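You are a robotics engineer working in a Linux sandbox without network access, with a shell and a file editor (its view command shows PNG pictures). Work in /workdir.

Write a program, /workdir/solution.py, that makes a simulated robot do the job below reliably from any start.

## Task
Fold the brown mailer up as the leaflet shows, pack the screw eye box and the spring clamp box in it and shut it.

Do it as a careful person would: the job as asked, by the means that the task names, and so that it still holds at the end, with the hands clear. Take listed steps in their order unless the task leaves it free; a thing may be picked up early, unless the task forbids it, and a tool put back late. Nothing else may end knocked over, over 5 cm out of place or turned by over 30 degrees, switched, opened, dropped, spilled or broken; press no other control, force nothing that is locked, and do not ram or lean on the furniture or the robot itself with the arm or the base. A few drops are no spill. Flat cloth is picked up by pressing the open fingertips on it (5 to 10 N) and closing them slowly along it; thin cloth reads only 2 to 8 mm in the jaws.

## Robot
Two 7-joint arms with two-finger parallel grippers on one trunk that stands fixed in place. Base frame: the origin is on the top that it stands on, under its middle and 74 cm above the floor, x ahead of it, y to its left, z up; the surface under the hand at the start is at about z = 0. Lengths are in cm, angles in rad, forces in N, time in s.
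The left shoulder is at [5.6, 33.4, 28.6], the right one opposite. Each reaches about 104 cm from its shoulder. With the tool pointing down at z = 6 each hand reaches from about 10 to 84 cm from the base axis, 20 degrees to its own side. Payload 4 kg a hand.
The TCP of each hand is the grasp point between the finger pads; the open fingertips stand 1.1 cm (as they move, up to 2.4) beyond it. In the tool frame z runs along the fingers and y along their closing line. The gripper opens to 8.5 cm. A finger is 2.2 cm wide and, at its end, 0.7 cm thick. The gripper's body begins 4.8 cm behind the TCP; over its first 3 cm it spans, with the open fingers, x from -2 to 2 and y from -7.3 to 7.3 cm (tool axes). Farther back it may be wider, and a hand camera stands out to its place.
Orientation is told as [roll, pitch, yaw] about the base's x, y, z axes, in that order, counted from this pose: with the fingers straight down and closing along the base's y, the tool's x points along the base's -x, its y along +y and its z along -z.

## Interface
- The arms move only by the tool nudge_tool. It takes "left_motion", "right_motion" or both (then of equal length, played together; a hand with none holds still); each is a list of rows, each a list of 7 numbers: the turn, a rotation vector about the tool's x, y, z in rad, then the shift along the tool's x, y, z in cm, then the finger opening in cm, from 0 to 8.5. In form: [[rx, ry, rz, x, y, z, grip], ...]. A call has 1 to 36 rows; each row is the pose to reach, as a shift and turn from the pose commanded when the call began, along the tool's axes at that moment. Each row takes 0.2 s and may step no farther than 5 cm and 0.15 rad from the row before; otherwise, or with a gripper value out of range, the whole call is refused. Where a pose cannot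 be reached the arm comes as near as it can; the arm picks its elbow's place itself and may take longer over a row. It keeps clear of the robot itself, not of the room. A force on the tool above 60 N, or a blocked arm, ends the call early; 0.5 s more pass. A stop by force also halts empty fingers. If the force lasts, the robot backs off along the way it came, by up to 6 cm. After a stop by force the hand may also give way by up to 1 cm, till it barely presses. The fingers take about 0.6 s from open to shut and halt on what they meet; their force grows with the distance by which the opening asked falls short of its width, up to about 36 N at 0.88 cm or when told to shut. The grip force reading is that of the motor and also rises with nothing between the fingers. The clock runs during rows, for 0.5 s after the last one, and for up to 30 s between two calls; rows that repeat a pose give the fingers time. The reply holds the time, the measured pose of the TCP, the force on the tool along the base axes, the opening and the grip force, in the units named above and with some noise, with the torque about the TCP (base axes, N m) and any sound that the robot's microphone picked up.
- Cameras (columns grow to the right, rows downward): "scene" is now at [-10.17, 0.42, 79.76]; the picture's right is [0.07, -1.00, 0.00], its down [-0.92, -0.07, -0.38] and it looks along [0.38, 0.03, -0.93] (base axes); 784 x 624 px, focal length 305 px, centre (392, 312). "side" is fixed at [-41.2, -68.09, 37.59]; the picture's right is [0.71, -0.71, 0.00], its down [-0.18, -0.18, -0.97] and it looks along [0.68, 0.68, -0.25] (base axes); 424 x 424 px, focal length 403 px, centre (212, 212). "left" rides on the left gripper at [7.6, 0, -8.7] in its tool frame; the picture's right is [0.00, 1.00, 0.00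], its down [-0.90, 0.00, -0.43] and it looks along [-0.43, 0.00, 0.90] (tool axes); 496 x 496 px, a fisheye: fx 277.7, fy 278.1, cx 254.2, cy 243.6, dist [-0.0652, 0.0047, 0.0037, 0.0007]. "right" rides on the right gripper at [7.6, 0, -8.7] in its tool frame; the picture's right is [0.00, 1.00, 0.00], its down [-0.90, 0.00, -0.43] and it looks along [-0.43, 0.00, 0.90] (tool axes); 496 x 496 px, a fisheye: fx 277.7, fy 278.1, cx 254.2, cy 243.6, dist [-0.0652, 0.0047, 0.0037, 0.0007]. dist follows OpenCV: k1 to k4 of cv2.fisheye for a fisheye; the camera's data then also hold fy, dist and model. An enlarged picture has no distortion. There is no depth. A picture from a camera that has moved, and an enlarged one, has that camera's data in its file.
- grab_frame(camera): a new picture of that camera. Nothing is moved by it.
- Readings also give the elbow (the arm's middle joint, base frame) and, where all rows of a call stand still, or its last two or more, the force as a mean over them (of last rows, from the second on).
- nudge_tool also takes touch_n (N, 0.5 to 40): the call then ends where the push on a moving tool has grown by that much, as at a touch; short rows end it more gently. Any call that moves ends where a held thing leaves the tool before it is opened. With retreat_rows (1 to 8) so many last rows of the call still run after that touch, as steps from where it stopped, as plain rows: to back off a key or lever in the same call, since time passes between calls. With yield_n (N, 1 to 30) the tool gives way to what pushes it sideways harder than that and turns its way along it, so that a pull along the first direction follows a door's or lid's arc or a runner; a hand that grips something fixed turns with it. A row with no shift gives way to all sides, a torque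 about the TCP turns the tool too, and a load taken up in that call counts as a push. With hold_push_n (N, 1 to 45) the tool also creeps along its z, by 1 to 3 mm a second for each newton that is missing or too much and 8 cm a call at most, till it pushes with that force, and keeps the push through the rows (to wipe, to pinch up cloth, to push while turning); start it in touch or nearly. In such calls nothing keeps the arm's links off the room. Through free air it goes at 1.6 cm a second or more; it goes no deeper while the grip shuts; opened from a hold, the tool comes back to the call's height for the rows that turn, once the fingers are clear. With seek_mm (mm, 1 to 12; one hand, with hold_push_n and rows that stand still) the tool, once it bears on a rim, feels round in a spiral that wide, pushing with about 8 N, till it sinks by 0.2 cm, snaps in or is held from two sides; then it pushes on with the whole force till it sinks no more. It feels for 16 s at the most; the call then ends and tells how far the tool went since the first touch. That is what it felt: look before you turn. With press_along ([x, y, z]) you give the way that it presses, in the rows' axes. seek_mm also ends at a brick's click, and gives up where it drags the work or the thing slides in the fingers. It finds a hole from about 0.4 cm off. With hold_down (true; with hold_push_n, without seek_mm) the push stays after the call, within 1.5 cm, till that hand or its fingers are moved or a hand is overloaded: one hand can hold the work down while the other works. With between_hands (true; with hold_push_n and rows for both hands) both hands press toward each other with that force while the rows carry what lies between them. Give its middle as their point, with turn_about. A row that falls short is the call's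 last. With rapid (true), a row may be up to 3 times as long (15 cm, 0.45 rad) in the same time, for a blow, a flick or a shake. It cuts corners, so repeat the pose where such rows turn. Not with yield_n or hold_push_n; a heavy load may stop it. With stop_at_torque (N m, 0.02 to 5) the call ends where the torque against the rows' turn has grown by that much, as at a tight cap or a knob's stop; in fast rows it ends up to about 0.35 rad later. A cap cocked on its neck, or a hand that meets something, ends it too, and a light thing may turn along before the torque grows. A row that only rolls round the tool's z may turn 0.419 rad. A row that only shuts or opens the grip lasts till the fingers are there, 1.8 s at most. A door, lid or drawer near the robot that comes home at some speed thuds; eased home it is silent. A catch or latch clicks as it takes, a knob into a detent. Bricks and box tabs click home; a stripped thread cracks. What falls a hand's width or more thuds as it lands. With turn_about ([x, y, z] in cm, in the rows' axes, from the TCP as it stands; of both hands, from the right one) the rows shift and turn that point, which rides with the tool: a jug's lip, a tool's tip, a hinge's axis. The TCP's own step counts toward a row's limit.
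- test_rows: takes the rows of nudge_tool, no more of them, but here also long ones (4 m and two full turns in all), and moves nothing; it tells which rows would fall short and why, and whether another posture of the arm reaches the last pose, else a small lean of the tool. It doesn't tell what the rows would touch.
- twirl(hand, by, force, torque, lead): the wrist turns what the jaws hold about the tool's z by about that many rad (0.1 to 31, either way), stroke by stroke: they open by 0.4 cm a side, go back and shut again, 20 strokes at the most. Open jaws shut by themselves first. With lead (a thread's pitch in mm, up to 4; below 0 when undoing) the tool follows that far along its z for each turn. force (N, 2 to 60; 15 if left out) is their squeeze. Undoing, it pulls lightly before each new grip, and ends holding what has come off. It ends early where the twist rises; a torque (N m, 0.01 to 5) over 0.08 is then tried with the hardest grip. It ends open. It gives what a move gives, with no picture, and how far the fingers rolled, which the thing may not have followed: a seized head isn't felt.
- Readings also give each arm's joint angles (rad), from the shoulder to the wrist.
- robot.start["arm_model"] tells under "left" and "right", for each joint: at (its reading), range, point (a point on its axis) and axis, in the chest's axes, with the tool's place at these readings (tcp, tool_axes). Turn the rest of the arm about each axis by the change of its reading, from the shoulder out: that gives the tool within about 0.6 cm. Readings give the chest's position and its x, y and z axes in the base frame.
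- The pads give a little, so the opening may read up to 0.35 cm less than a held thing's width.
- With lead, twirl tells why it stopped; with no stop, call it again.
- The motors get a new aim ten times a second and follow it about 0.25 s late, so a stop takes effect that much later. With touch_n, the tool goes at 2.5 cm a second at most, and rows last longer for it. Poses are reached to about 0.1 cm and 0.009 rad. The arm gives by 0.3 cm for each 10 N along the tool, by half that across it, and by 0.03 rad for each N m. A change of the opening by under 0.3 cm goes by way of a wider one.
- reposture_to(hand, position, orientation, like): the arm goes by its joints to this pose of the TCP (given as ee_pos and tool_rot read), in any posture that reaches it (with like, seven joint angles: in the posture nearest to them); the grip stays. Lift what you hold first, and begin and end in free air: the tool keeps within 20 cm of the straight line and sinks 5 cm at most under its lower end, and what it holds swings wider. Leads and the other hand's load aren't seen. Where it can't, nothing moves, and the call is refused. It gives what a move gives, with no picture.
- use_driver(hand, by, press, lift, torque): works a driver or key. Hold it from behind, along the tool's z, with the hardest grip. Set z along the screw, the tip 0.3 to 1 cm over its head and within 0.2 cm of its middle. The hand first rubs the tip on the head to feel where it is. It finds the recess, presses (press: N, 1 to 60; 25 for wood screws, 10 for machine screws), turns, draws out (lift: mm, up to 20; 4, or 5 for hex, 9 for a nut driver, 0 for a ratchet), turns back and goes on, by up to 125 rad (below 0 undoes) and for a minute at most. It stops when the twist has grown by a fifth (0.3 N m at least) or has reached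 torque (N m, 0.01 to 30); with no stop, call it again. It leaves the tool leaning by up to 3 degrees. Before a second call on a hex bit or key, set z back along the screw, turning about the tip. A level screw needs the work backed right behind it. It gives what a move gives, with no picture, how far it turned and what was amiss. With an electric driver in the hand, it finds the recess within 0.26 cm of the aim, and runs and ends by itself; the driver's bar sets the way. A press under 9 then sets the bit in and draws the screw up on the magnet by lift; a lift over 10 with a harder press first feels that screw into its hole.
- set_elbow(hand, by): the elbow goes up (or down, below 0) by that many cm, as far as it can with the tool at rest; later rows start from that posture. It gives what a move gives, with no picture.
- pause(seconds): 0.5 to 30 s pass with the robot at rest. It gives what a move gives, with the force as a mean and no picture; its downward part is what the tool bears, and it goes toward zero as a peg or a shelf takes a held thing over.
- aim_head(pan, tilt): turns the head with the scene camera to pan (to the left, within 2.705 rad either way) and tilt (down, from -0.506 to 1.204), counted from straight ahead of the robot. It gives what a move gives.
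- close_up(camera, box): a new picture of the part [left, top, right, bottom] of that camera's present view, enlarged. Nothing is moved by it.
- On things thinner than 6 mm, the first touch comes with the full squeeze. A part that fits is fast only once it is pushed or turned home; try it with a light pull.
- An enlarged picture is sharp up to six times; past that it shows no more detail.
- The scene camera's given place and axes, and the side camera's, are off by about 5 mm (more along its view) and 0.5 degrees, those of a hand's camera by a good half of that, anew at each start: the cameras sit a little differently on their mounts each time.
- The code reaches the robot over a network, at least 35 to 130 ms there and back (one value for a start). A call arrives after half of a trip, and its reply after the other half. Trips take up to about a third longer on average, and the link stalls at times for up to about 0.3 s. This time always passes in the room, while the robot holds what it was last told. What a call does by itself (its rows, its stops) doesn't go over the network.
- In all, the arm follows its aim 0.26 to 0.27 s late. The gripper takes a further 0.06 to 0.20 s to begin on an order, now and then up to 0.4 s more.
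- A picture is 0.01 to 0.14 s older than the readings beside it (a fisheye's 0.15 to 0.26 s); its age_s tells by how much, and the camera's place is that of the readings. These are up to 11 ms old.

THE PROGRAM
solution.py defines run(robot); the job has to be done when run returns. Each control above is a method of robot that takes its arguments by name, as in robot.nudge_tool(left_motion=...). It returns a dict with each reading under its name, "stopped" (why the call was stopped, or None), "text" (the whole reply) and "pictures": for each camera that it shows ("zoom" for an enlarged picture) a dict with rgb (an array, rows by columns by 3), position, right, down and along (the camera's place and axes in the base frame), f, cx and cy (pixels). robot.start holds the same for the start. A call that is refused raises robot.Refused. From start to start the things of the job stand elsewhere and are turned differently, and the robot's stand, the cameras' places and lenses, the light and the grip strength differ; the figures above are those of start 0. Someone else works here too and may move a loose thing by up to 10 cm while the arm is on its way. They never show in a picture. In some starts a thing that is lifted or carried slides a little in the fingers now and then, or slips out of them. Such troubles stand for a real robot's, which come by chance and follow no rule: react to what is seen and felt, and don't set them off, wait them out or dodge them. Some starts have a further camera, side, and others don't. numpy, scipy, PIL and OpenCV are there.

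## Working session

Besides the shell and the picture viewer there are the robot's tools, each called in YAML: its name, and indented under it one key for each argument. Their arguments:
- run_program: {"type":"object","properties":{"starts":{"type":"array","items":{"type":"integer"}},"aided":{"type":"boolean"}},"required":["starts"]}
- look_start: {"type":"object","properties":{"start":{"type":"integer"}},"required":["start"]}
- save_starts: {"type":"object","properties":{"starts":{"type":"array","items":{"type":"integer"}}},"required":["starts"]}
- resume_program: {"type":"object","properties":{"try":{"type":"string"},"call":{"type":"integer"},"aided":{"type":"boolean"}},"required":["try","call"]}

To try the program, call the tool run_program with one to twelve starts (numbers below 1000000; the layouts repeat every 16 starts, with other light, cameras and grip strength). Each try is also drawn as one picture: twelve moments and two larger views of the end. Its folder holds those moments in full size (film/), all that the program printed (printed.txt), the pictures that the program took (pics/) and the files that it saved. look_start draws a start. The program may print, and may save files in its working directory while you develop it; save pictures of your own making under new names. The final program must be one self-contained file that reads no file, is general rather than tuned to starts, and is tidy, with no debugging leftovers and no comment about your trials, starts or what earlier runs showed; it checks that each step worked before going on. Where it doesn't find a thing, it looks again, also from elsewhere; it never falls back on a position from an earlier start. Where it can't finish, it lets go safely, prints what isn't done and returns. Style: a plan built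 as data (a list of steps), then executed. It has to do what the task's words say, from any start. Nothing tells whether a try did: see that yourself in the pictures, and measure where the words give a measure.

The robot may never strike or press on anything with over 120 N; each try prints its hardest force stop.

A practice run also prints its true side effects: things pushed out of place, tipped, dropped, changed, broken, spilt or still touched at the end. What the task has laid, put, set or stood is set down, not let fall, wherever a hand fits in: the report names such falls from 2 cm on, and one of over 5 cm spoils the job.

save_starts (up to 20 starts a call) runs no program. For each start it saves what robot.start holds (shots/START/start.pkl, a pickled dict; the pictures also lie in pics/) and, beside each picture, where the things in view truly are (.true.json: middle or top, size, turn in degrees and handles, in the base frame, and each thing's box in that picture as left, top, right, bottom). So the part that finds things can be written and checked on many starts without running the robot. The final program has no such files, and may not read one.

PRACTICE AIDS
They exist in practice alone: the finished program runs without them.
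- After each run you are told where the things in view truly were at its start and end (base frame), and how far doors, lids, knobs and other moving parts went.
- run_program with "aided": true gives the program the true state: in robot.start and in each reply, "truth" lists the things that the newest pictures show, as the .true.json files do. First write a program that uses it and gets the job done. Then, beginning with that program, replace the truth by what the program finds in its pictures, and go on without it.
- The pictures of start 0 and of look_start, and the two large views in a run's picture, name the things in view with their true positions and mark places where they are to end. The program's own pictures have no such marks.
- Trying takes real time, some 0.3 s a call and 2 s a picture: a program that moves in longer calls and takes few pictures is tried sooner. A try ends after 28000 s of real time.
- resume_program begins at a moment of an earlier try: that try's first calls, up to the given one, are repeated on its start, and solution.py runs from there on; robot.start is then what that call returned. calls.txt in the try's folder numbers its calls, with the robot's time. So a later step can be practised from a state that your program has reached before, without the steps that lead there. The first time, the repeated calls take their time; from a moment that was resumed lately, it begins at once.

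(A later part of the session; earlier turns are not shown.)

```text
start 500003: the program ran to its end; ended at 650 s after 395 calls; force stops 0; side effects: none; picture: runs/074_start500003/film.png
truly, at the start (base frame, cm): brown mailer middle [27.8, 42.7, 0.2], turned -123.0 degrees; screw eye box middle [60.3, 56.1, 1.0], turned 28.0 degrees; brown mailer inside top [28.2, 42.5, 0.3], turned -123.0 degrees; spring clamp box middle [12.6, 10.2, 0.9], turned 116.0 degrees; brown mailer left inner wall middle [37.9, 57.9, 0.2], turned to 0.0 degrees (shut 90.0, open 0.0); brown mailer left wall top middle [36.2, 55.4, 0.2], turned to 0.0 degrees (shut 90.0, open 0.0); brown mailer left outer wall middle [34.5, 52.8, 0.2], turned to -0.0 degrees (shut 90.0, open 0.0); brown mailer left back ear middle [40.8, 47.8, 0.2], turned to 0.0 degrees (shut 90.0, open 0.0); brown mailer left lid wing middle [47.0, 42.3, 0.2], turned to 0.0 degrees (shut 90.0, open 0.0); brown mailer left front ear middle [27.4, 56.6, 0.2], turned to -0.0 degrees (shut 90.0, open 0.0); brown mailer back wall middle [34.6, 38.2, 0.2], turned to -0.0 degrees (shut 90.0, open 0.0); brown mailer right lid wing middle [35.7, 25.3, 0.2], turned to 0.0 degrees (shut 90.0, open 0.0); brown mailer lid middle [41.3, 33.8, 0.2], turned to -0.0 degrees (shut 90.0, open 0.0); leaflet middle [63.2, 21.3, 13.3], turned -126.0 degrees; brown mailer front wall middle [21.0, 47.2, 0.2], turned to 0.0 degrees (shut 90.0, open 0.0); brown mailer right back ear middle [28.2, 28.8, 0.2], turned to 0.0 degrees (shut 90.0, open 0.0)
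truly, at the end (base frame, cm): brown mailer middle [29.1, 26.7, 0.2], turned 91.0 degrees; screw eye box middle [28.8, 23.5, 1.3], turned -2.0 degrees; brown mailer inside top [28.7, 26.6, 0.3], turned 91.0 degrees; spring clamp box middle [28.8, 29.7, 1.2], turned 1.0 degrees; brown mailer left wall top middle [29.3, 17.6, 5.7], turned to 82.9 degrees (shut 90.0, open 0.0); brown mailer left lid wing middle [29.2, 18.4, 3.4], turned to 88.8 degrees (shut 90.0, open 0.0); brown mailer left inner wall middle [29.3, 18.0, 3.0], turned to 96.3 degrees (shut 90.0, open 0.0); brown mailer left outer wall middle [29.3, 17.3, 2.9], turned to 89.5 degrees (shut 90.0, open 0.0); brown mailer left front ear middle [32.4, 17.7, 2.8], turned to 89.5 degrees (shut 90.0, open 0.0); brown mailer left back ear middle [26.3, 17.6, 2.7], turned to 89.5 degrees (shut 90.0, open 0.0); brown mailer lid middle [29.1, 26.7, 5.4], turned to 91.1 degrees (shut 90.0, open 0.0); brown mailer right wall top middle [28.9, 35.7, 5.7], turned to 83.6 degrees (shut 90.0, open 0.0); brown mailer right front ear middle [32.0, 35.7, 2.8], turned to 89.5 degrees (shut 90.0, open 0.0); brown mailer back wall middle [23.8, 26.6, 2.9], turned to 91.4 degrees (shut 90.0, open 0.0); brown mailer front wall middle [34.6, 26.8, 2.9], turned to 89.0 degrees (shut 90.0, open 0.0); brown mailer tuck flap middle [34.3, 26.8, 2.8], turned to 88.4 degrees (shut 90.0, open 0.0)
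truly, parts that move: brown mailer left inner wall turns from 90 (shut) to 0 (open) degrees: 0 at the start, 0 to 100.4 on the way, 96.3 at the end; brown mailer left wall top turns from 90 (shut) to 0 (open) degrees: 0 at the start, -0.3 to 83 on the way, 82.9 at the end; brown mailer left outer wall turns from 90 (shut) to 0 (open) degrees: -0 at the start, -0 to 90.2 on the way, 89.5 at the end; brown mailer left back ear turns from 90 (shut) to 0 (open) degrees: 0 at the start, -66.4 to 159 on the way, 89.5 at the end; brown mailer left lid wing turns from 90 (shut) to 0 (open) degrees: 0 at the start, -0.3 to 89.5 on the way, 88.8 at the end; brown mailer left front ear turns from 90 (shut) to 0 (open) degrees: -0 at the start, -32.7 to 159.5 on the way, 89.5 at the end; brown mailer back wall turns from 90 (shut) to 0 (open) degrees: -0 at the start, -0 to 158.9 on the way, 91.4 at the end; brown mailer right lid wing turns from 90 (shut) to 0 (open) degrees: 0 at the start, 0 to 90.5 on the way, 88.8 at the end
The mailer is packed and shut.

start 500004: the program ran to its end; ended at 943 s after 533 calls; force stops 0; side effects: none; picture: runs/074_start500004/film.png
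truly, at the start (base frame, cm): brown mailer middle [10.4, 14.2, 0.2], turned -93.0 degrees; screw eye box middle [21.9, 37.4, 1.0], turned -122.0 degrees; brown mailer inside top [10.8, 14.2, 0.3], turned -93.0 degrees; spring clamp box middle [24.9, -23.0, 0.9], turned -160.0 degrees; leaflet middle [45.1, -1.4, 13.3], turned -100.0 degrees; brown mailer tuck flap middle [34.1, 12.9, 0.2], turned to -0.0 degrees (shut 90.0, open 0.0); brown mailer right lid wing middle [26.0, 3.1, 0.2], turned to 0.0 degrees (shut 90.0, open 0.0); brown mailer lid middle [26.5, 13.3, 0.2], turned to -0.0 degrees (shut 90.0, open 0.0); brown mailer right back ear middle [17.8, 2.4, 0.2], turned to 0.0 degrees (shut 90.0, open 0.0); brown mailer back wall middle [18.5, 13.7, 0.2], turned to -0.0 degrees (shut 90.0, open 0.0); brown mailer left lid wing middle [27.2, 23.5, 0.2], turned to 0.0 degrees (shut 90.0, open 0.0); brown mailer right outer wall middle [9.7, 2.1, 0.2], turned to -0.0 degrees (shut 90.0, open 0.0); brown mailer right wall top middle [9.5, -1.0, 0.2], turned to 0.0 degrees (shut 90.0, open 0.0); brown mailer left back ear middle [19.0, 25.1, 0.2], turned to 0.0 degrees (shut 90.0, open 0.0); brown mailer right inner wall middle [9.4, -4.0, 0.2], turned to 0.0 degrees (shut 90.0, open 0.0); brown mailer left outer wall middle [11.1, 26.3, 0.2], turned to -0.0 degrees (shut 90.0, open 0.0)
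truly, at the end (base frame, cm): brown mailer middle [20.4, 2.5, 0.2], turned 91.0 degrees; screw eye box middle [20.0, -0.9, 1.3], turned 0.0 degrees; brown mailer inside top [20.0, 2.5, 0.3], turned 91.0 degrees; spring clamp box middle [20.0, 5.8, 1.2], turned 0.0 degrees; brown mailer left wall top middle [20.6, -6.6, 5.7], turned to 80.8 degrees (shut 90.0, open 0.0); brown mailer left lid wing middle [20.5, -5.8, 3.4], turned to 88.8 degrees (shut 90.0, open 0.0); brown mailer left inner wall middle [20.6, -6.2, 3.1], turned to 98.4 degrees (shut 90.0, open 0.0); brown mailer left outer wall middle [20.6, -6.9, 2.9], turned to 89.6 degrees (shut 90.0, open 0.0); brown mailer left front ear middle [23.7, -6.5, 2.8], turned to 89.5 degrees (shut 90.0, open 0.0); brown mailer left back ear middle [17.6, -6.6, 2.7], turned to 89.5 degrees (shut 90.0, open 0.0); brown mailer lid middle [20.4, 2.5, 5.4], turned to 91.1 degrees (shut 90.0, open 0.0); brown mailer right wall top middle [20.2, 11.5, 5.7], turned to 82.6 degrees (shut 90.0, open 0.0); brown mailer back wall middle [15.1, 2.3, 2.9], turned to 91.4 degrees (shut 90.0, open 0.0); brown mailer front wall middle [25.9, 2.6, 2.9], turned to 88.9 degrees (shut 90.0, open 0.0); brown mailer tuck flap middle [25.5, 2.6, 2.8], turned to 88.4 degrees (shut 90.0, open 0.0); leaflet middle [45.1, -1.4, 13.3], turned -100.0 degrees
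truly, parts that move: brown mailer tuck flap turns from 90 (shut) to 0 (open) degrees: -0 at the start, -2.4 to 111.7 on the way, 88.4 at the end; brown mailer right lid wing turns from 90 (shut) to 0 (open) degrees: 0 at the start, -0.3 to 89.5 on the way, 88.8 at the end; brown mailer lid turns from 90 (shut) to 0 (open) degrees: -0 at the start, -2.6 to 91.2 on the way, 91.1 at the end; brown mailer right back ear turns from 90 (shut) to 0 (open) degrees: 0 at the start, -71.1 to 155.9 on the way, 89.5 at the end; brown mailer back wall turns from 90 (shut) to 0 (open) degrees: -0 at the start, -0.1 to 160.3 on the way, 91.4 at the end; brown mailer left lid wing turns from 90 (shut) to 0 (open) degrees: 0 at the start, -0.2 to 90.2 on the way, 88.8 at the end; brown mailer right outer wall turns from 90 (shut) to 0 (open) degrees: -0 at the start, -0 to 90.5 on the way, 89.5 at the end; brown mailer right wall top turns from 90 (shut) to 0 (open) degrees: 0 at the start, -0.2 to 83.1 on the way, 82.6 at the end
A setback: an arm stopped short (stopped (left hand): the held thing left the tool; the commanded pose is now the measured one).
A setback: the screw eye box is not between the fingers.
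The mailer is packed and shut.

start 500005: the program ran to its end; ended at 711 s after 415 calls; force stops 0; side effects: none; picture: runs/074_start500005/film.png
truly, at the start (base frame, cm): brown mailer middle [29.5, 42.6, 0.2], turned 101.0 degrees; screw eye box middle [56.9, 56.9, 1.0], turned 150.0 degrees; brown mailer inside top [29.1, 42.6, 0.3], turned 101.0 degrees; spring clamp box middle [20.2, 17.1, 0.9], turned 122.0 degrees; brown mailer front wall middle [37.5, 44.2, 0.2], turned to 0.0 degrees (shut 90.0, open 0.0); brown mailer right front ear middle [35.1, 55.3, 0.2], turned to -0.0 degrees (shut 90.0, open 0.0); brown mailer left front ear middle [39.6, 33.1, 0.2], turned to -0.0 degrees (shut 90.0, open 0.0); brown mailer right outer wall middle [27.1, 54.5, 0.2], turned to -0.0 degrees (shut 90.0, open 0.0); leaflet middle [58.9, 12.9, 13.3], turned -136.0 degrees; brown mailer left outer wall middle [31.8, 30.8, 0.2], turned to -0.0 degrees (shut 90.0, open 0.0); brown mailer right wall top middle [26.5, 57.5, 0.2], turned to 0.0 degrees (shut 90.0, open 0.0); brown mailer left wall top middle [32.4, 27.7, 0.2], turned to 0.0 degrees (shut 90.0, open 0.0); brown mailer back wall middle [21.5, 41.0, 0.2], turned to -0.0 degrees (shut 90.0, open 0.0); brown mailer right inner wall middle [25.9, 60.5, 0.2], turned to 0.0 degrees (shut 90.0, open 0.0); brown mailer right back ear middle [19.4, 52.2, 0.2], turned to 0.0 degrees (shut 90.0, open 0.0); brown mailer left inner wall middle [33.0, 24.8, 0.2], turned to 0.0 degrees (shut 90.0, open 0.0)
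truly, at the end (base frame, cm): brown mailer middle [30.5, 30.9, 0.2], turned 86.0 degrees; screw eye box middle [29.9, 27.0, 1.3], turned 177.0 degrees; brown mailer inside top [30.1, 30.9, 0.3], turned 86.0 degrees; spring clamp box middle [30.2, 33.7, 1.2], turned -6.0 degrees; brown mailer left wall top middle [29.9, 21.9, 5.7], turned to 81.7 degrees (shut 90.0, open 0.0); brown mailer right wall top middle [31.1, 39.9, 5.7], turned to 84.7 degrees (shut 90.0, open 0.0); brown mailer left front ear middle [32.9, 21.7, 2.8], turned to 89.5 degrees (shut 90.0, open 0.0); brown mailer left lid wing middle [29.9, 22.7, 3.4], turned to 88.8 degrees (shut 90.0, open 0.0); brown mailer left outer wall middle [29.8, 21.5, 2.9], turned to 89.5 degrees (shut 90.0, open 0.0); brown mailer left inner wall middle [29.9, 22.3, 3.1], turned to 97.5 degrees (shut 90.0, open 0.0); brown mailer left back ear middle [26.9, 22.1, 2.7], turned to 89.5 degrees (shut 90.0, open 0.0); brown mailer right front ear middle [34.2, 39.7, 2.8], turned to 89.5 degrees (shut 90.0, open 0.0); brown mailer lid middle [30.5, 30.9, 5.4], turned to 91.1 degrees (shut 90.0, open 0.0); brown mailer right lid wing middle [31.0, 39.1, 3.4], turned to 88.8 degrees (shut 90.0, open 0.0); brown mailer right outer wall middle [31.1, 40.2, 2.9], turned to 89.5 degrees (shut 90.0, open 0.0); brown mailer right inner wall middle [31.1, 39.5, 3.0], turned to 94.5 degrees (shut 90.0, open 0.0)
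truly, parts that move: brown mailer front wall turns from 90 (shut) to 0 (open) degrees: 0 at the start, 0 to 149.8 on the way, 89 at the end; brown mailer right front ear turns from 90 (shut) to 0 (open) degrees: -0 at the start, -30.2 to 157.3 on the way, 89.5 at the end; brown mailer left front ear turns from 90 (shut) to 0 (open) degrees: -0 at the start, -30.2 to 160.7 on the way, 89.5 at the end; brown mailer right outer wall turns from 90 (shut) to 0 (open) degrees: -0 at the start, -0 to 90.4 on the way, 89.5 at the end; brown mailer left outer wall turns from 90 (shut) to 0 (open) degrees: -0 at the start, -0 to 90.5 on the way, 89.5 at the end; brown mailer right wall top turns from 90 (shut) to 0 (open) degrees: 0 at the start, 0 to 84.8 on the way, 84.7 at the end; brown mailer left wall top turns from 90 (shut) to 0 (open) degrees: 0 at the start, -0.2 to 81.7 on the way, 81.7 at the end; brown mailer back wall turns from 90 (shut) to 0 (open) degrees: -0 at the start, -0 to 159.4 on the way, 91.4 at the end
The mailer is packed and shut.

start 500006: the program ran to its end; ended at 672 s after 398 calls; force stops 0; side effects: none; picture: runs/074_start500006/film.png
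truly, at the start (base frame, cm): brown mailer middle [18.6, -8.3, 0.2], turned 125.0 degrees; screw eye box middle [22.0, -36.3, 1.0], turned 154.0 degrees; brown mailer inside top [18.3, -8.5, 0.3], turned 125.0 degrees; spring clamp box middle [15.4, 28.3, 0.9], turned -100.0 degrees; brown mailer front wall middle [25.3, -3.6, 0.2], turned to 0.0 degrees (shut 90.0, open 0.0); brown mailer left front ear middle [31.7, -13.0, 0.2], turned to -0.0 degrees (shut 90.0, open 0.0); brown mailer right front ear middle [18.6, 5.6, 0.2], turned to -0.0 degrees (shut 90.0, open 0.0); brown mailer left outer wall middle [25.6, -18.2, 0.2], turned to -0.0 degrees (shut 90.0, open 0.0); brown mailer left inner wall middle [29.1, -23.2, 0.2], turned to 0.0 degrees (shut 90.0, open 0.0); brown mailer left wall top middle [27.4, -20.7, 0.2], turned to 0.0 degrees (shut 90.0, open 0.0); brown mailer right outer wall middle [11.6, 1.6, 0.2], turned to -0.0 degrees (shut 90.0, open 0.0); brown mailer right wall top middle [9.9, 4.1, 0.2], turned to 0.0 degrees (shut 90.0, open 0.0); brown mailer back wall middle [12.0, -13.0, 0.2], turned to -0.0 degrees (shut 90.0, open 0.0); brown mailer left back ear middle [18.6, -22.2, 0.2], turned to 0.0 degrees (shut 90.0, open 0.0); brown mailer right inner wall middle [8.1, 6.6, 0.2], turned to 0.0 degrees (shut 90.0, open 0.0); brown mailer right back ear middle [5.5, -3.7, 0.2], turned to 0.0 degrees (shut 90.0, open 0.0)
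truly, at the end (base frame, cm): brown mailer middle [24.6, -4.2, 0.2], turned 79.0 degrees; screw eye box middle [23.4, -7.7, 1.3], turned 168.0 degrees; brown mailer inside top [24.2, -4.1, 0.3], turned 79.0 degrees; spring clamp box middle [24.4, -1.0, 1.2], turned 168.0 degrees; brown mailer right wall top middle [26.3, 4.7, 5.7], turned to 89.8 degrees (shut 90.0, open 0.0); brown mailer left wall top middle [22.9, -13.0, 5.7], turned to 83.7 degrees (shut 90.0, open 0.0); brown mailer right lid wing middle [26.1, 3.9, 3.4], turned to 88.8 degrees (shut 90.0, open 0.0); brown mailer right back ear middle [23.4, 5.2, 2.7], turned to 89.5 degrees (shut 90.0, open 0.0); brown mailer right outer wall middle [26.3, 5.0, 2.9], turned to 89.5 degrees (shut 90.0, open 0.0); brown mailer right inner wall middle [26.2, 4.3, 3.0], turned to 89.5 degrees (shut 90.0, open 0.0); brown mailer right front ear middle [29.3, 4.1, 2.8], turned to 89.5 degrees (shut 90.0, open 0.0); brown mailer left front ear middle [25.9, -13.6, 2.8], turned to 89.5 degrees (shut 90.0, open 0.0); brown mailer lid middle [24.6, -4.2, 5.4], turned to 91.1 degrees (shut 90.0, open 0.0); brown mailer left lid wing middle [23.0, -12.3, 3.4], turned to 88.8 degrees (shut 90.0, open 0.0); brown mailer left inner wall middle [22.9, -12.7, 3.0], turned to 95.5 degrees (shut 90.0, open 0.0); brown mailer left outer wall middle [22.8, -13.4, 2.9], turned to 89.5 degrees (shut 90.0, open 0.0)
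truly, parts that move: brown mailer front wall turns from 90 (shut) to 0 (open) degrees: 0 at the start, 0 to 151.3 on the way, 88.9 at the end; brown mailer left front ear turns from 90 (shut) to 0 (open) degrees: -0 at the start, -35.7 to 155.9 on the way, 89.5 at the end; brown mailer right front ear turns from 90 (shut) to 0 (open) degrees: -0 at the start, -35.7 to 162.7 on the way, 89.5 at the end; brown mailer left outer wall turns from 90 (shut) to 0 (open) degrees: -0 at the start, -0 to 90.4 on the way, 89.5 at the end; brown mailer left inner wall turns from 90 (shut) to 0 (open) degrees: 0 at the start, 0 to 99.2 on the way, 95.5 at the end; brown mailer left wall top turns from 90 (shut) to 0 (open) degrees: 0 at the start, -0.1 to 83.7 on the way, 83.7 at the end; brown mailer right outer wall turns from 90 (shut) to 0 (open) degrees: -0 at the start, -0 to 90.5 on the way, 89.5 at the end; brown mailer right wall top turns from 90 (shut) to 0 (open) degrees: 0 at the start, -0.3 to 90.6 on the way, 89.8 at the end
The mailer is packed and shut.

start 500007: the program ran to its end; ended at 554 s after 339 calls; force stops 0; side effects: none; picture: runs/074_start500007/film.png
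truly, at the start (base frame, cm): brown mailer middle [26.3, -26.3, 0.2], turned 122.0 degrees; screw eye box middle [22.0, -56.4, 1.0], turned -105.0 degrees; brown mailer inside top [25.9, -26.5, 0.3], turned 122.0 degrees; spring clamp box middle [8.3, 10.7, 0.9], turned -157.0 degrees; brown mailer front wall middle [33.2, -22.0, 0.2], turned to 0.0 degrees (shut 90.0, open 0.0); brown mailer right front ear middle [27.1, -12.4, 0.2], turned to -0.0 degrees (shut 90.0, open 0.0); brown mailer left front ear middle [39.1, -31.7, 0.2], turned to -0.0 degrees (shut 90.0, open 0.0); brown mailer right outer wall middle [19.9, -16.0, 0.2], turned to -0.0 degrees (shut 90.0, open 0.0); brown mailer left outer wall middle [32.6, -36.6, 0.2], turned to -0.0 degrees (shut 90.0, open 0.0); brown mailer right wall top middle [18.3, -13.4, 0.2], turned to 0.0 degrees (shut 90.0, open 0.0)
truly, at the end (base frame, cm): brown mailer middle [30.0, 7.5, 0.2], turned 97.0 degrees; screw eye box middle [30.1, 3.5, 1.3], turned 0.0 degrees; brown mailer inside top [29.6, 7.4, 0.3], turned 97.0 degrees; spring clamp box middle [29.0, 10.3, 1.2], turned -173.0 degrees; brown mailer left wall top middle [31.1, -1.5, 5.7], turned to 82.2 degrees (shut 90.0, open 0.0); brown mailer left lid wing middle [31.0, -0.7, 3.4], turned to 88.8 degrees (shut 90.0, open 0.0); brown mailer left inner wall middle [31.0, -1.1, 3.0], turned to 97.0 degrees (shut 90.0, open 0.0); brown mailer left outer wall middle [31.1, -1.8, 2.9], turned to 89.5 degrees (shut 90.0, open 0.0); brown mailer left front ear middle [34.2, -1.1, 2.8], turned to 89.5 degrees (shut 90.0, open 0.0); brown mailer left back ear middle [28.1, -1.9, 2.7], turned to 89.5 degrees (shut 90.0, open 0.0); brown mailer lid middle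 [30.0, 7.4, 5.4], turned to 91.1 degrees (shut 90.0, open 0.0); brown mailer right wall top middle [28.9, 16.4, 5.7], turned to 82.1 degrees (shut 90.0, open 0.0); brown mailer back wall middle [24.7, 6.8, 2.9], turned to 91.4 degrees (shut 90.0, open 0.0); brown mailer front wall middle [35.4, 8.1, 2.9], turned to 89.0 degrees (shut 90.0, open 0.0); brown mailer tuck flap middle [35.1, 8.1, 2.8], turned to 88.4 degrees (shut 90.0, open 0.0); brown mailer right front ear middle [32.0, 16.8, 2.8], turned to 89.5 degrees (shut 90.0, open 0.0)
truly, parts that move: brown mailer front wall turns from 90 (shut) to 0 (open) degrees: 0 at the start, 0 to 149.9 on the way, 89 at the end; brown mailer right front ear turns from 90 (shut) to 0 (open) degrees: -0 at the start, -30.7 to 158.7 on the way, 89.5 at the end; brown mailer left front ear turns from 90 (shut) to 0 (open) degrees: -0 at the start, -30.7 to 158.6 on the way, 89.5 at the end; brown mailer right outer wall turns from 90 (shut) to 0 (open) degrees: -0 at the start, -0 to 90.5 on the way, 89.5 at the end; brown mailer left outer wall turns from 90 (shut) to 0 (open) degrees: -0 at the start, -0 to 90.4 on the way, 89.5 at the end; brown mailer right wall top turns from 90 (shut) to 0 (open) degrees: 0 at the start, -0.2 to 82.1 on the way, 82.1 at the end; brown mailer left inner wall turns from 90 (shut) to 0 (open) degrees: 0 at the start, 0 to 109.5 on the way, 97 at the end; brown mailer left wall top turns from 90 (shut) to 0 (open) degrees: 0 at the start, 0 to 82.2 on the way, 82.2 at the end
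The mailer is packed and shut.

start 500008: the program ran to its end; ended at 646 s after 363 calls; force stops 0; side effects: none; picture: runs/074_start500008/film.png
truly, at the start (base frame, cm): brown mailer middle [16.8, -8.2, 0.2], turned -142.0 degrees; screw eye box middle [19.5, -45.4, 1.0], turned 116.0 degrees; brown mailer inside top [17.1, -8.5, 0.3], turned -142.0 degrees; spring clamp box middle [14.5, 21.2, 0.9], turned 42.0 degrees; brown mailer left back ear middle [30.7, -7.5, 0.2], turned to 0.0 degrees (shut 90.0, open 0.0); brown mailer left inner wall middle [31.2, 3.0, 0.2], turned to 0.0 degrees (shut 90.0, open 0.0); brown mailer left wall top middle [28.8, 1.2, 0.2], turned to 0.0 degrees (shut 90.0, open 0.0); brown mailer left outer wall middle [26.4, -0.7, 0.2], turned to -0.0 degrees (shut 90.0, open 0.0); brown mailer tuck flap middle [31.5, -26.9, 0.2], turned to -0.0 degrees (shut 90.0, open 0.0); brown mailer left lid wing middle [34.9, -14.7, 0.2], turned to 0.0 degrees (shut 90.0, open 0.0); brown mailer left front ear middle [20.9, 5.1, 0.2], turned to -0.0 degrees (shut 90.0, open 0.0); brown mailer back wall middle [21.9, -14.6, 0.2], turned to -0.0 degrees (shut 90.0, open 0.0); brown mailer lid middle [26.8, -20.9, 0.2], turned to -0.0 degrees (shut 90.0, open 0.0); brown mailer right lid wing middle [18.8, -27.2, 0.2], turned to 0.0 degrees (shut 90.0, open 0.0); brown mailer front wall middle [11.8, -1.8, 0.2], turned to 0.0 degrees (shut 90.0, open 0.0)
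truly, at the end (base frame, cm): brown mailer middle [24.1, -4.5, 0.2], turned 86.0 degrees; screw eye box middle [23.3, -7.7, 1.3], turned 174.0 degrees; brown mailer inside top [23.7, -4.5, 0.3], turned 86.0 degrees; spring clamp box middle [23.9, -1.3, 1.2], turned 175.0 degrees; brown mailer right wall top middle [24.8, 4.5, 5.7], turned to 83.7 degrees (shut 90.0, open 0.0); brown mailer right lid wing middle [24.7, 3.7, 3.4], turned to 88.8 degrees (shut 90.0, open 0.0); brown mailer left wall top middle [23.4, -13.5, 5.7], turned to 82.2 degrees (shut 90.0, open 0.0); brown mailer right outer wall middle [24.8, 4.8, 2.9], turned to 89.5 degrees (shut 90.0, open 0.0); brown mailer right inner wall middle [24.7, 4.1, 3.0], turned to 95.5 degrees (shut 90.0, open 0.0); brown mailer right back ear middle [21.8, 4.7, 2.7], turned to 89.5 degrees (shut 90.0, open 0.0); brown mailer right front ear middle [27.9, 4.2, 2.8], turned to 89.5 degrees (shut 90.0, open 0.0); brown mailer left front ear middle [26.5, -13.7, 2.8], turned to 89.5 degrees (shut 90.0, open 0.0); brown mailer lid middle [24.1, -4.5, 5.4], turned to 91.1 degrees (shut 90.0, open 0.0); brown mailer left lid wing middle [23.4, -12.7, 3.4], turned to 88.8 degrees (shut 90.0, open 0.0); brown mailer left inner wall middle [23.4, -13.1, 3.0], turned to 97.0 degrees (shut 90.0, open 0.0); brown mailer left outer wall middle [23.4, -13.8, 2.9], turned to 89.5 degrees (shut 90.0, open 0.0)
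truly, parts that move: brown mailer left back ear turns from 90 (shut) to 0 (open) degrees: 0 at the start, -64 to 153.7 on the way, 89.5 at the end; brown mailer left inner wall turns from 90 (shut) to 0 (open) degrees: 0 at the start, 0 to 108.2 on the way, 97 at the end; brown mailer left wall top turns from 90 (shut) to 0 (open) degrees: 0 at the start, 0 to 82.5 on the way, 82.2 at the end; brown mailer left outer wall turns from 90 (shut) to 0 (open) degrees: -0 at the start, -0.1 to 90.4 on the way, 89.5 at the end; brown mailer tuck flap turns from 90 (shut) to 0 (open) degrees: -0 at the start, -0 to 109.9 on the way, 88.4 at the end; brown mailer left lid wing turns from 90 (shut) to 0 (open) degrees: 0 at the start, 0 to 89.6 on the way, 88.8 at the end; brown mailer left front ear turns from 90 (shut) to 0 (open) degrees: -0 at the start, -33.5 to 161.5 on the way, 89.5 at the end; brown mailer back wall turns from 90 (shut) to 0 (open) degrees: -0 at the start, -0 to 158.2 on the way, 91.4 at the end
The mailer is packed and shut.

start 500009: the program ran to its end; ended at 784 s after 445 calls; force stops 0; side effects: none; picture: runs/074_start500009/film.png
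truly, at the start (base frame, cm): brown mailer middle [16.8, -9.3, 0.2], turned 104.0 degrees; screw eye box middle [25.4, -35.2, 1.0], turned 150.0 degrees; brown mailer inside top [16.4, -9.4, 0.3], turned 104.0 degrees; spring clamp box middle [13.0, 23.8, 0.9], turned 67.0 degrees; brown mailer front wall middle [24.7, -7.3, 0.2], turned to 0.0 degrees (shut 90.0, open 0.0); brown mailer right front ear middle [21.8, 3.7, 0.2], turned to -0.0 degrees (shut 90.0, open 0.0); brown mailer left front ear middle [27.3, -18.3, 0.2], turned to -0.0 degrees (shut 90.0, open 0.0); brown mailer right outer wall middle [13.8, 2.5, 0.2], turned to -0.0 degrees (shut 90.0, open 0.0); brown mailer right wall top middle [13.1, 5.4, 0.2], turned to 0.0 degrees (shut 90.0, open 0.0); brown mailer right inner wall middle [12.3, 8.4, 0.2], turned to 0.0 degrees (shut 90.0, open 0.0); brown mailer left outer wall middle [19.7, -21.0, 0.2], turned to -0.0 degrees (shut 90.0, open 0.0); brown mailer left wall top middle [20.5, -24.0, 0.2], turned to 0.0 degrees (shut 90.0, open 0.0); brown mailer back wall middle [8.9, -11.3, 0.2], turned to -0.0 degrees (shut 90.0, open 0.0); brown mailer left inner wall middle [21.2, -26.9, 0.2], turned to 0.0 degrees (shut 90.0, open 0.0); brown mailer right back ear middle [6.2, -0.2, 0.2], turned to 0.0 degrees (shut 90.0, open 0.0); brown mailer left back ear middle [11.8, -22.2, 0.2], turned to 0.0 degrees (shut 90.0, open 0.0)
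truly, at the end (base frame, cm): brown mailer middle [24.6, -5.2, 0.2], turned 80.0 degrees; screw eye box middle [23.7, -8.3, 1.3], turned 167.0 degrees; brown mailer inside top [24.2, -5.1, 0.3], turned 80.0 degrees; spring clamp box middle [24.4, -2.0, 1.2], turned -11.0 degrees; brown mailer right wall top middle [26.2, 3.7, 5.7], turned to 81.0 degrees (shut 90.0, open 0.0); brown mailer left wall top middle [23.0, -14.1, 5.7], turned to 81.9 degrees (shut 90.0, open 0.0); brown mailer right lid wing middle [26.1, 2.9, 3.4], turned to 88.8 degrees (shut 90.0, open 0.0); brown mailer right back ear middle [23.3, 4.2, 2.7], turned to 89.5 degrees (shut 90.0, open 0.0); brown mailer right outer wall middle [26.3, 4.0, 2.9], turned to 89.6 degrees (shut 90.0, open 0.0); brown mailer right inner wall middle [26.2, 3.3, 3.1], turned to 98.2 degrees (shut 90.0, open 0.0); brown mailer left front ear middle [26.0, -14.6, 2.8], turned to 89.5 degrees (shut 90.0, open 0.0); brown mailer right front ear middle [29.3, 3.1, 2.8], turned to 89.5 degrees (shut 90.0, open 0.0); brown mailer left lid wing middle [23.1, -13.3, 3.4], turned to 88.8 degrees (shut 90.0, open 0.0); brown mailer lid middle [24.6, -5.2, 5.4], turned to 91.1 degrees (shut 90.0, open 0.0); brown mailer left inner wall middle [23.0, -13.7, 3.0], turned to 97.3 degrees (shut 90.0, open 0.0); brown mailer left outer wall middle [22.9, -14.4, 2.9], turned to 89.5 degrees (shut 90.0, open 0.0)
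truly, parts that move: brown mailer front wall turns from 90 (shut) to 0 (open) degrees: 0 at the start, 0 to 149.6 on the way, 89 at the end; brown mailer right front ear turns from 90 (shut) to 0 (open) degrees: -0 at the start, -30.1 to 158.6 on the way, 89.5 at the end; brown mailer left front ear turns from 90 (shut) to 0 (open) degrees: -0 at the start, -30.1 to 160.4 on the way, 89.5 at the end; brown mailer right outer wall turns from 90 (shut) to 0 (open) degrees: -0 at the start, -0.3 to 90.4 on the way, 89.6 at the end; brown mailer right wall top turns from 90 (shut) to 0 (open) degrees: 0 at the start, -0.2 to 81 on the way, 81 at the end; brown mailer right inner wall turns from 90 (shut) to 0 (open) degrees: 0 at the start, 0 to 103 on the way, 98.2 at the end; brown mailer left outer wall turns from 90 (shut) to 0 (open) degrees: -0 at the start, -0 to 90.5 on the way, 89.5 at the end; brown mailer left wall top turns from 90 (shut) to 0 (open) degrees: 0 at the start, 0 to 82.3 on the way, 81.9 at the end
A setback: the spring clamp box is not between the fingers.
The mailer is packed and shut.
```

```bash
cd /workdir && md5sum solution.py && wc solution.py && ls runs | tail -12 && ls runs/074_start500004 && cat runs/074_start500004/printed.txt && cat runs/074_start500009/printed.txt
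```

```text
f3360f8da893b4780cd6d6d46d6d2b67  solution.py
 1874 11408 96741 solution.py
073_start112
073_start116
074_start500000
074_start500001
074_start500002
074_start500003
074_start500004
074_start500005
074_start500006
074_start500007
074_start500008
074_start500009
calls.txt
film
film.png
pics
printed.txt
solution.py
A setback: an arm stopped short (stopped (left hand): the held thing left the tool; the commanded pose is now the measured one).
A setback: the screw eye box is not between the fingers.
The mailer is packed and shut.
A setback: the spring clamp box is not between the fingers.
The mailer is packed and shut.
```

View /workdir/runs/074_start500004/film.png

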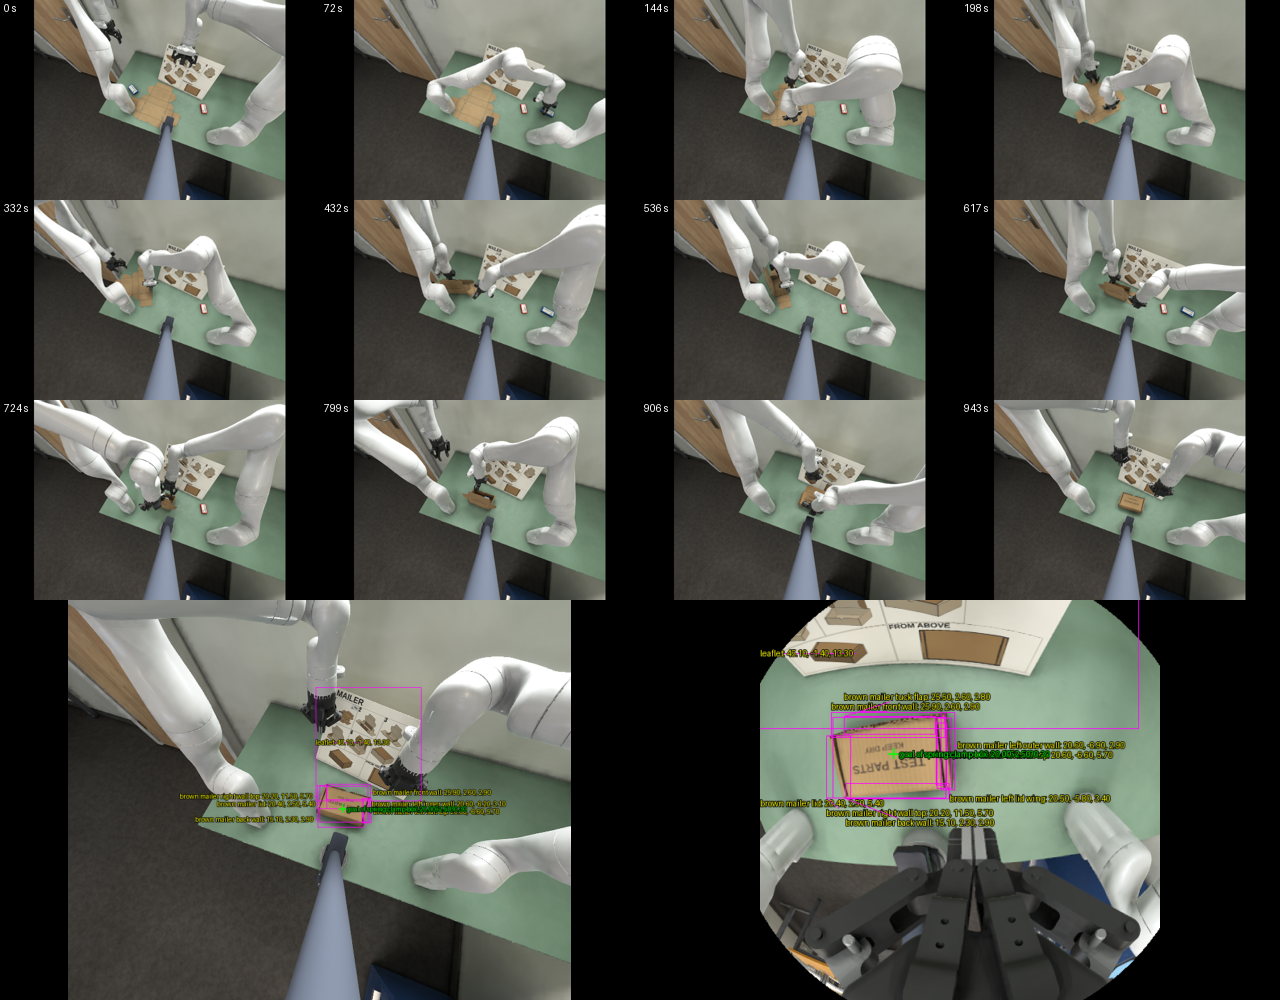

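run_program:
  starts: [500010,500011,500012,500013,500014,500015,500016,500017,500018,500019]

```text
start 500010: the program ran to its end; ended at 745 s after 431 calls; force stops 0; side effects: none; picture: runs/075_start500010/film.png
truly, at the start (base frame, cm): brown mailer middle [33.5, 41.2, 0.2], turned 99.0 degrees; screw eye box middle [55.4, 52.7, 1.0], turned -155.0 degrees; brown mailer inside top [33.1, 41.1, 0.3], turned 99.0 degrees; spring clamp box middle [20.1, 15.7, 0.9], turned -155.0 degrees; leaflet middle [52.5, 10.1, 13.3], turned -143.0 degrees; brown mailer left inner wall middle [36.5, 23.2, 0.2], turned to 0.0 degrees (shut 90.0, open 0.0); brown mailer right front ear middle [39.6, 53.7, 0.2], turned to -0.0 degrees (shut 90.0, open 0.0); brown mailer right inner wall middle [30.5, 59.2, 0.2], turned to 0.0 degrees (shut 90.0, open 0.0); brown mailer right wall top middle [31.0, 56.2, 0.2], turned to 0.0 degrees (shut 90.0, open 0.0); brown mailer right outer wall middle [31.5, 53.1, 0.2], turned to -0.0 degrees (shut 90.0, open 0.0); brown mailer left wall top middle [36.0, 26.2, 0.2], turned to 0.0 degrees (shut 90.0, open 0.0); brown mailer left outer wall middle [35.5, 29.3, 0.2], turned to -0.0 degrees (shut 90.0, open 0.0); brown mailer front wall middle [41.5, 42.5, 0.2], turned to 0.0 degrees (shut 90.0, open 0.0); brown mailer left back ear middle [27.5, 28.7, 0.2], turned to 0.0 degrees (shut 90.0, open 0.0); brown mailer right back ear middle [23.8, 51.1, 0.2], turned to 0.0 degrees (shut 90.0, open 0.0); brown mailer left front ear middle [43.3, 31.3, 0.2], turned to -0.0 degrees (shut 90.0, open 0.0)
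truly, at the end (base frame, cm): brown mailer middle [33.1, 29.7, 0.2], turned 82.0 degrees; screw eye box middle [32.1, 25.9, 1.3], turned -10.0 degrees; brown mailer inside top [32.7, 29.8, 0.3], turned 82.0 degrees; spring clamp box middle [32.9, 32.5, 1.2], turned 172.0 degrees; brown mailer left wall top middle [31.9, 20.8, 5.7], turned to 82.9 degrees (shut 90.0, open 0.0); brown mailer left lid wing middle [31.9, 21.5, 3.4], turned to 88.8 degrees (shut 90.0, open 0.0); brown mailer right wall top middle [34.3, 38.6, 5.7], turned to 84.4 degrees (shut 90.0, open 0.0); brown mailer left front ear middle [34.9, 20.4, 2.8], turned to 89.5 degrees (shut 90.0, open 0.0); brown mailer left outer wall middle [31.8, 20.4, 2.9], turned to 89.5 degrees (shut 90.0, open 0.0); brown mailer left inner wall middle [31.9, 21.1, 3.0], turned to 96.3 degrees (shut 90.0, open 0.0); brown mailer left back ear middle [28.9, 21.2, 2.7], turned to 89.5 degrees (shut 90.0, open 0.0); brown mailer lid middle [33.1, 29.7, 5.4], turned to 91.1 degrees (shut 90.0, open 0.0); leaflet middle [52.5, 10.1, 13.3], turned -143.0 degrees; brown mailer right front ear middle [37.4, 38.2, 2.8], turned to 89.5 degrees (shut 90.0, open 0.0); brown mailer right lid wing middle [34.2, 37.9, 3.4], turned to 88.8 degrees (shut 90.0, open 0.0); brown mailer right outer wall middle [34.3, 39.0, 2.9], turned to 89.5 degrees (shut 90.0, open 0.0)
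truly, parts that move: brown mailer left inner wall turns from 90 (shut) to 0 (open) degrees: 0 at the start, 0 to 107.2 on the way, 96.3 at the end; brown mailer right front ear turns from 90 (shut) to 0 (open) degrees: -0 at the start, -32.3 to 160.6 on the way, 89.5 at the end; brown mailer right inner wall turns from 90 (shut) to 0 (open) degrees: 0 at the start, 0 to 108.7 on the way, 94.9 at the end; brown mailer right wall top turns from 90 (shut) to 0 (open) degrees: 0 at the start, 0 to 99 on the way, 84.4 at the end; brown mailer right outer wall turns from 90 (shut) to 0 (open) degrees: -0 at the start, -0 to 90.4 on the way, 89.5 at the end; brown mailer left wall top turns from 90 (shut) to 0 (open) degrees: 0 at the start, -0.2 to 82.9 on the way, 82.9 at the end; brown mailer left outer wall turns from 90 (shut) to 0 (open) degrees: -0 at the start, -0.3 to 90.4 on the way, 89.5 at the end; brown mailer front wall turns from 90 (shut) to 0 (open) degrees: 0 at the start, 0 to 150.4 on the way, 89 at the end
The mailer is packed and shut.

start 500011: the program ran to its end; ended at 636 s after 376 calls; force stops 0; side effects: none; picture: runs/075_start500011/film.png
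truly, at the start (base frame, cm): brown mailer middle [20.4, 2.3, 0.2], turned 159.0 degrees; screw eye box middle [22.1, -36.5, 1.0], turned 140.0 degrees; brown mailer inside top [20.3, 2.0, 0.3], turned 159.0 degrees; spring clamp box middle [16.8, 24.1, 0.9], turned 125.0 degrees; brown mailer left front ear middle [33.9, 5.8, 0.2], turned to -0.0 degrees (shut 90.0, open 0.0); brown mailer left inner wall middle [37.5, -4.1, 0.2], turned to -0.0 degrees (shut 90.0, open 0.0); brown mailer left wall top middle [34.6, -3.0, 0.2], turned to -0.0 degrees (shut 90.0, open 0.0); brown mailer left outer wall middle [31.7, -1.9, 0.2], turned to -0.0 degrees (shut 90.0, open 0.0); brown mailer left back ear middle [28.2, -9.2, 0.2], turned to 0.0 degrees (shut 90.0, open 0.0); brown mailer left lid wing middle [24.2, -16.4, 0.2], turned to 0.0 degrees (shut 90.0, open 0.0); brown mailer front wall middle [23.3, 9.9, 0.2], turned to 0.0 degrees (shut 90.0, open 0.0); brown mailer back wall middle [17.5, -5.3, 0.2], turned to -0.0 degrees (shut 90.0, open 0.0); brown mailer lid middle [14.7, -12.8, 0.2], turned to -0.0 degrees (shut 90.0, open 0.0)
truly, at the end (base frame, cm): brown mailer middle [26.2, -3.6, 0.2], turned 83.0 degrees; screw eye box middle [25.2, -7.2, 1.3], turned 172.0 degrees; brown mailer inside top [25.8, -3.5, 0.3], turned 83.0 degrees; spring clamp box middle [26.0, -0.4, 1.2], turned 170.0 degrees; brown mailer right wall top middle [27.3, 5.4, 5.7], turned to 81.5 degrees (shut 90.0, open 0.0); brown mailer left wall top middle [25.1, -12.5, 5.7], turned to 81.4 degrees (shut 90.0, open 0.0); brown mailer right lid wing middle [27.1, 4.6, 3.4], turned to 88.8 degrees (shut 90.0, open 0.0); brown mailer right outer wall middle [27.3, 5.7, 2.9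], turned to 89.5 degrees (shut 90.0, open 0.0); brown mailer right back ear middle [24.3, 5.7, 2.7], turned to 89.5 degrees (shut 90.0, open 0.0); brown mailer right inner wall middle [27.2, 5.0, 3.1], turned to 97.7 degrees (shut 90.0, open 0.0); brown mailer left front ear middle [28.2, -12.9, 2.9], turned to 89.5 degrees (shut 90.0, open 0.0); brown mailer left lid wing middle [25.1, -11.8, 3.4], turned to 88.8 degrees (shut 90.0, open 0.0); brown mailer left outer wall middle [25.0, -12.9, 2.9], turned to 89.5 degrees (shut 90.0, open 0.0); brown mailer left inner wall middle [25.1, -12.2, 3.1], turned to 97.7 degrees (shut 90.0, open 0.0); brown mailer right front ear middle [30.4, 5.0, 2.9], turned to 89.5 degrees (shut 90.0, open 0.0); brown mailer lid middle [26.1, -3.6, 5.4], turned to 91.1 degrees (shut 90.0, open 0.0)
truly, parts that move: brown mailer left front ear turns from 90 (shut) to 0 (open) degrees: -0 at the start, -32.6 to 157.3 on the way, 89.5 at the end; brown mailer left inner wall turns from 90 (shut) to 0 (open) degrees: -0 at the start, -0 to 104.1 on the way, 97.7 at the end; brown mailer left wall top turns from 90 (shut) to 0 (open) degrees: -0 at the start, -0 to 81.4 on the way, 81.4 at the end; brown mailer left outer wall turns from 90 (shut) to 0 (open) degrees: -0 at the start, -0 to 90.4 on the way, 89.5 at the end; brown mailer left back ear turns from 90 (shut) to 0 (open) degrees: 0 at the start, -67.8 to 157.6 on the way, 89.5 at the end; brown mailer left lid wing turns from 90 (shut) to 0 (open) degrees: 0 at the start, -0.3 to 90 on the way, 88.8 at the end; brown mailer front wall turns from 90 (shut) to 0 (open) degrees: 0 at the start, 0 to 150.4 on the way, 87.7 at the end; brown mailer back wall turns from 90 (shut) to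 0 (open) degrees: -0 at the start, -0 to 159.3 on the way, 91.4 at the end
The mailer is packed and shut.

start 500012: the program ran to its end; ended at 917 s after 535 calls; force stops 1, the hardest at 60 N; side effects: none; picture: runs/075_start500012/film.png
truly, at the start (base frame, cm): brown mailer middle [21.4, 1.7, 0.2], turned 92.0 degrees; screw eye box middle [17.0, 37.5, 1.0], turned 147.0 degrees; brown mailer inside top [21.0, 1.7, 0.3], turned 92.0 degrees; spring clamp box middle [28.3, -35.4, 0.9], turned 3.0 degrees; leaflet middle [49.4, 1.3, 13.3], turned -96.0 degrees; brown mailer right front ear middle [28.9, 13.4, 0.2], turned to -0.0 degrees (shut 90.0, open 0.0); brown mailer right inner wall middle [20.6, 19.9, 0.2], turned to 0.0 degrees (shut 90.0, open 0.0); brown mailer right wall top middle [20.8, 16.9, 0.2], turned to 0.0 degrees (shut 90.0, open 0.0); brown mailer right outer wall middle [20.9, 13.8, 0.2], turned to -0.0 degrees (shut 90.0, open 0.0); brown mailer left front ear middle [29.9, -9.3, 0.2], turned to -0.0 degrees (shut 90.0, open 0.0); brown mailer front wall middle [29.5, 2.1, 0.2], turned to 0.0 degrees (shut 90.0, open 0.0); brown mailer left inner wall middle [22.2, -16.5, 0.2], turned to 0.0 degrees (shut 90.0, open 0.0); brown mailer left wall top middle [22.0, -13.5, 0.2], turned to 0.0 degrees (shut 90.0, open 0.0); brown mailer left outer wall middle [21.9, -10.4, 0.2], turned to -0.0 degrees (shut 90.0, open 0.0); brown mailer right back ear middle [12.9, 12.7, 0.2], turned to 0.0 degrees (shut 90.0, open 0.0)
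truly, at the end (base frame, cm): brown mailer middle [22.0, 2.5, 0.2], turned 97.0 degrees; screw eye box middle [22.1, -1.5, 1.3], turned -175.0 degrees; brown mailer inside top [21.6, 2.4, 0.3], turned 97.0 degrees; spring clamp box middle [21.0, 5.2, 1.2], turned 7.0 degrees; brown mailer left wall top middle [23.1, -6.5, 5.7], turned to 81.6 degrees (shut 90.0, open 0.0); brown mailer left lid wing middle [23.0, -5.7, 3.4], turned to 88.8 degrees (shut 90.0, open 0.0); brown mailer left inner wall middle [23.0, -6.1, 3.1], turned to 97.6 degrees (shut 90.0, open 0.0); brown mailer left outer wall middle [23.1, -6.8, 2.9], turned to 89.5 degrees (shut 90.0, open 0.0); brown mailer left back ear middle [20.1, -6.8, 2.7], turned to 89.5 degrees (shut 90.0, open 0.0); brown mailer left front ear middle [26.2, -6.1, 2.8], turned to 89.5 degrees (shut 90.0, open 0.0); brown mailer lid middle [22.0, 2.5, 5.4], turned to 91.1 degrees (shut 90.0, open 0.0); brown mailer right wall top middle [20.9, 11.4, 5.7], turned to 82.6 degrees (shut 90.0, open 0.0); brown mailer right front ear middle [24.0, 11.8, 2.8], turned to 89.5 degrees (shut 90.0, open 0.0); brown mailer back wall middle [16.7, 1.8, 2.9], turned to 91.4 degrees (shut 90.0, open 0.0); brown mailer right inner wall middle [21.0, 11.0, 3.0], turned to 96.6 degrees (shut 90.0, open 0.0); brown mailer right outer wall middle [20.9, 11.7, 2.9], turned to 89.5 degrees (shut 90.0, open 0.0)
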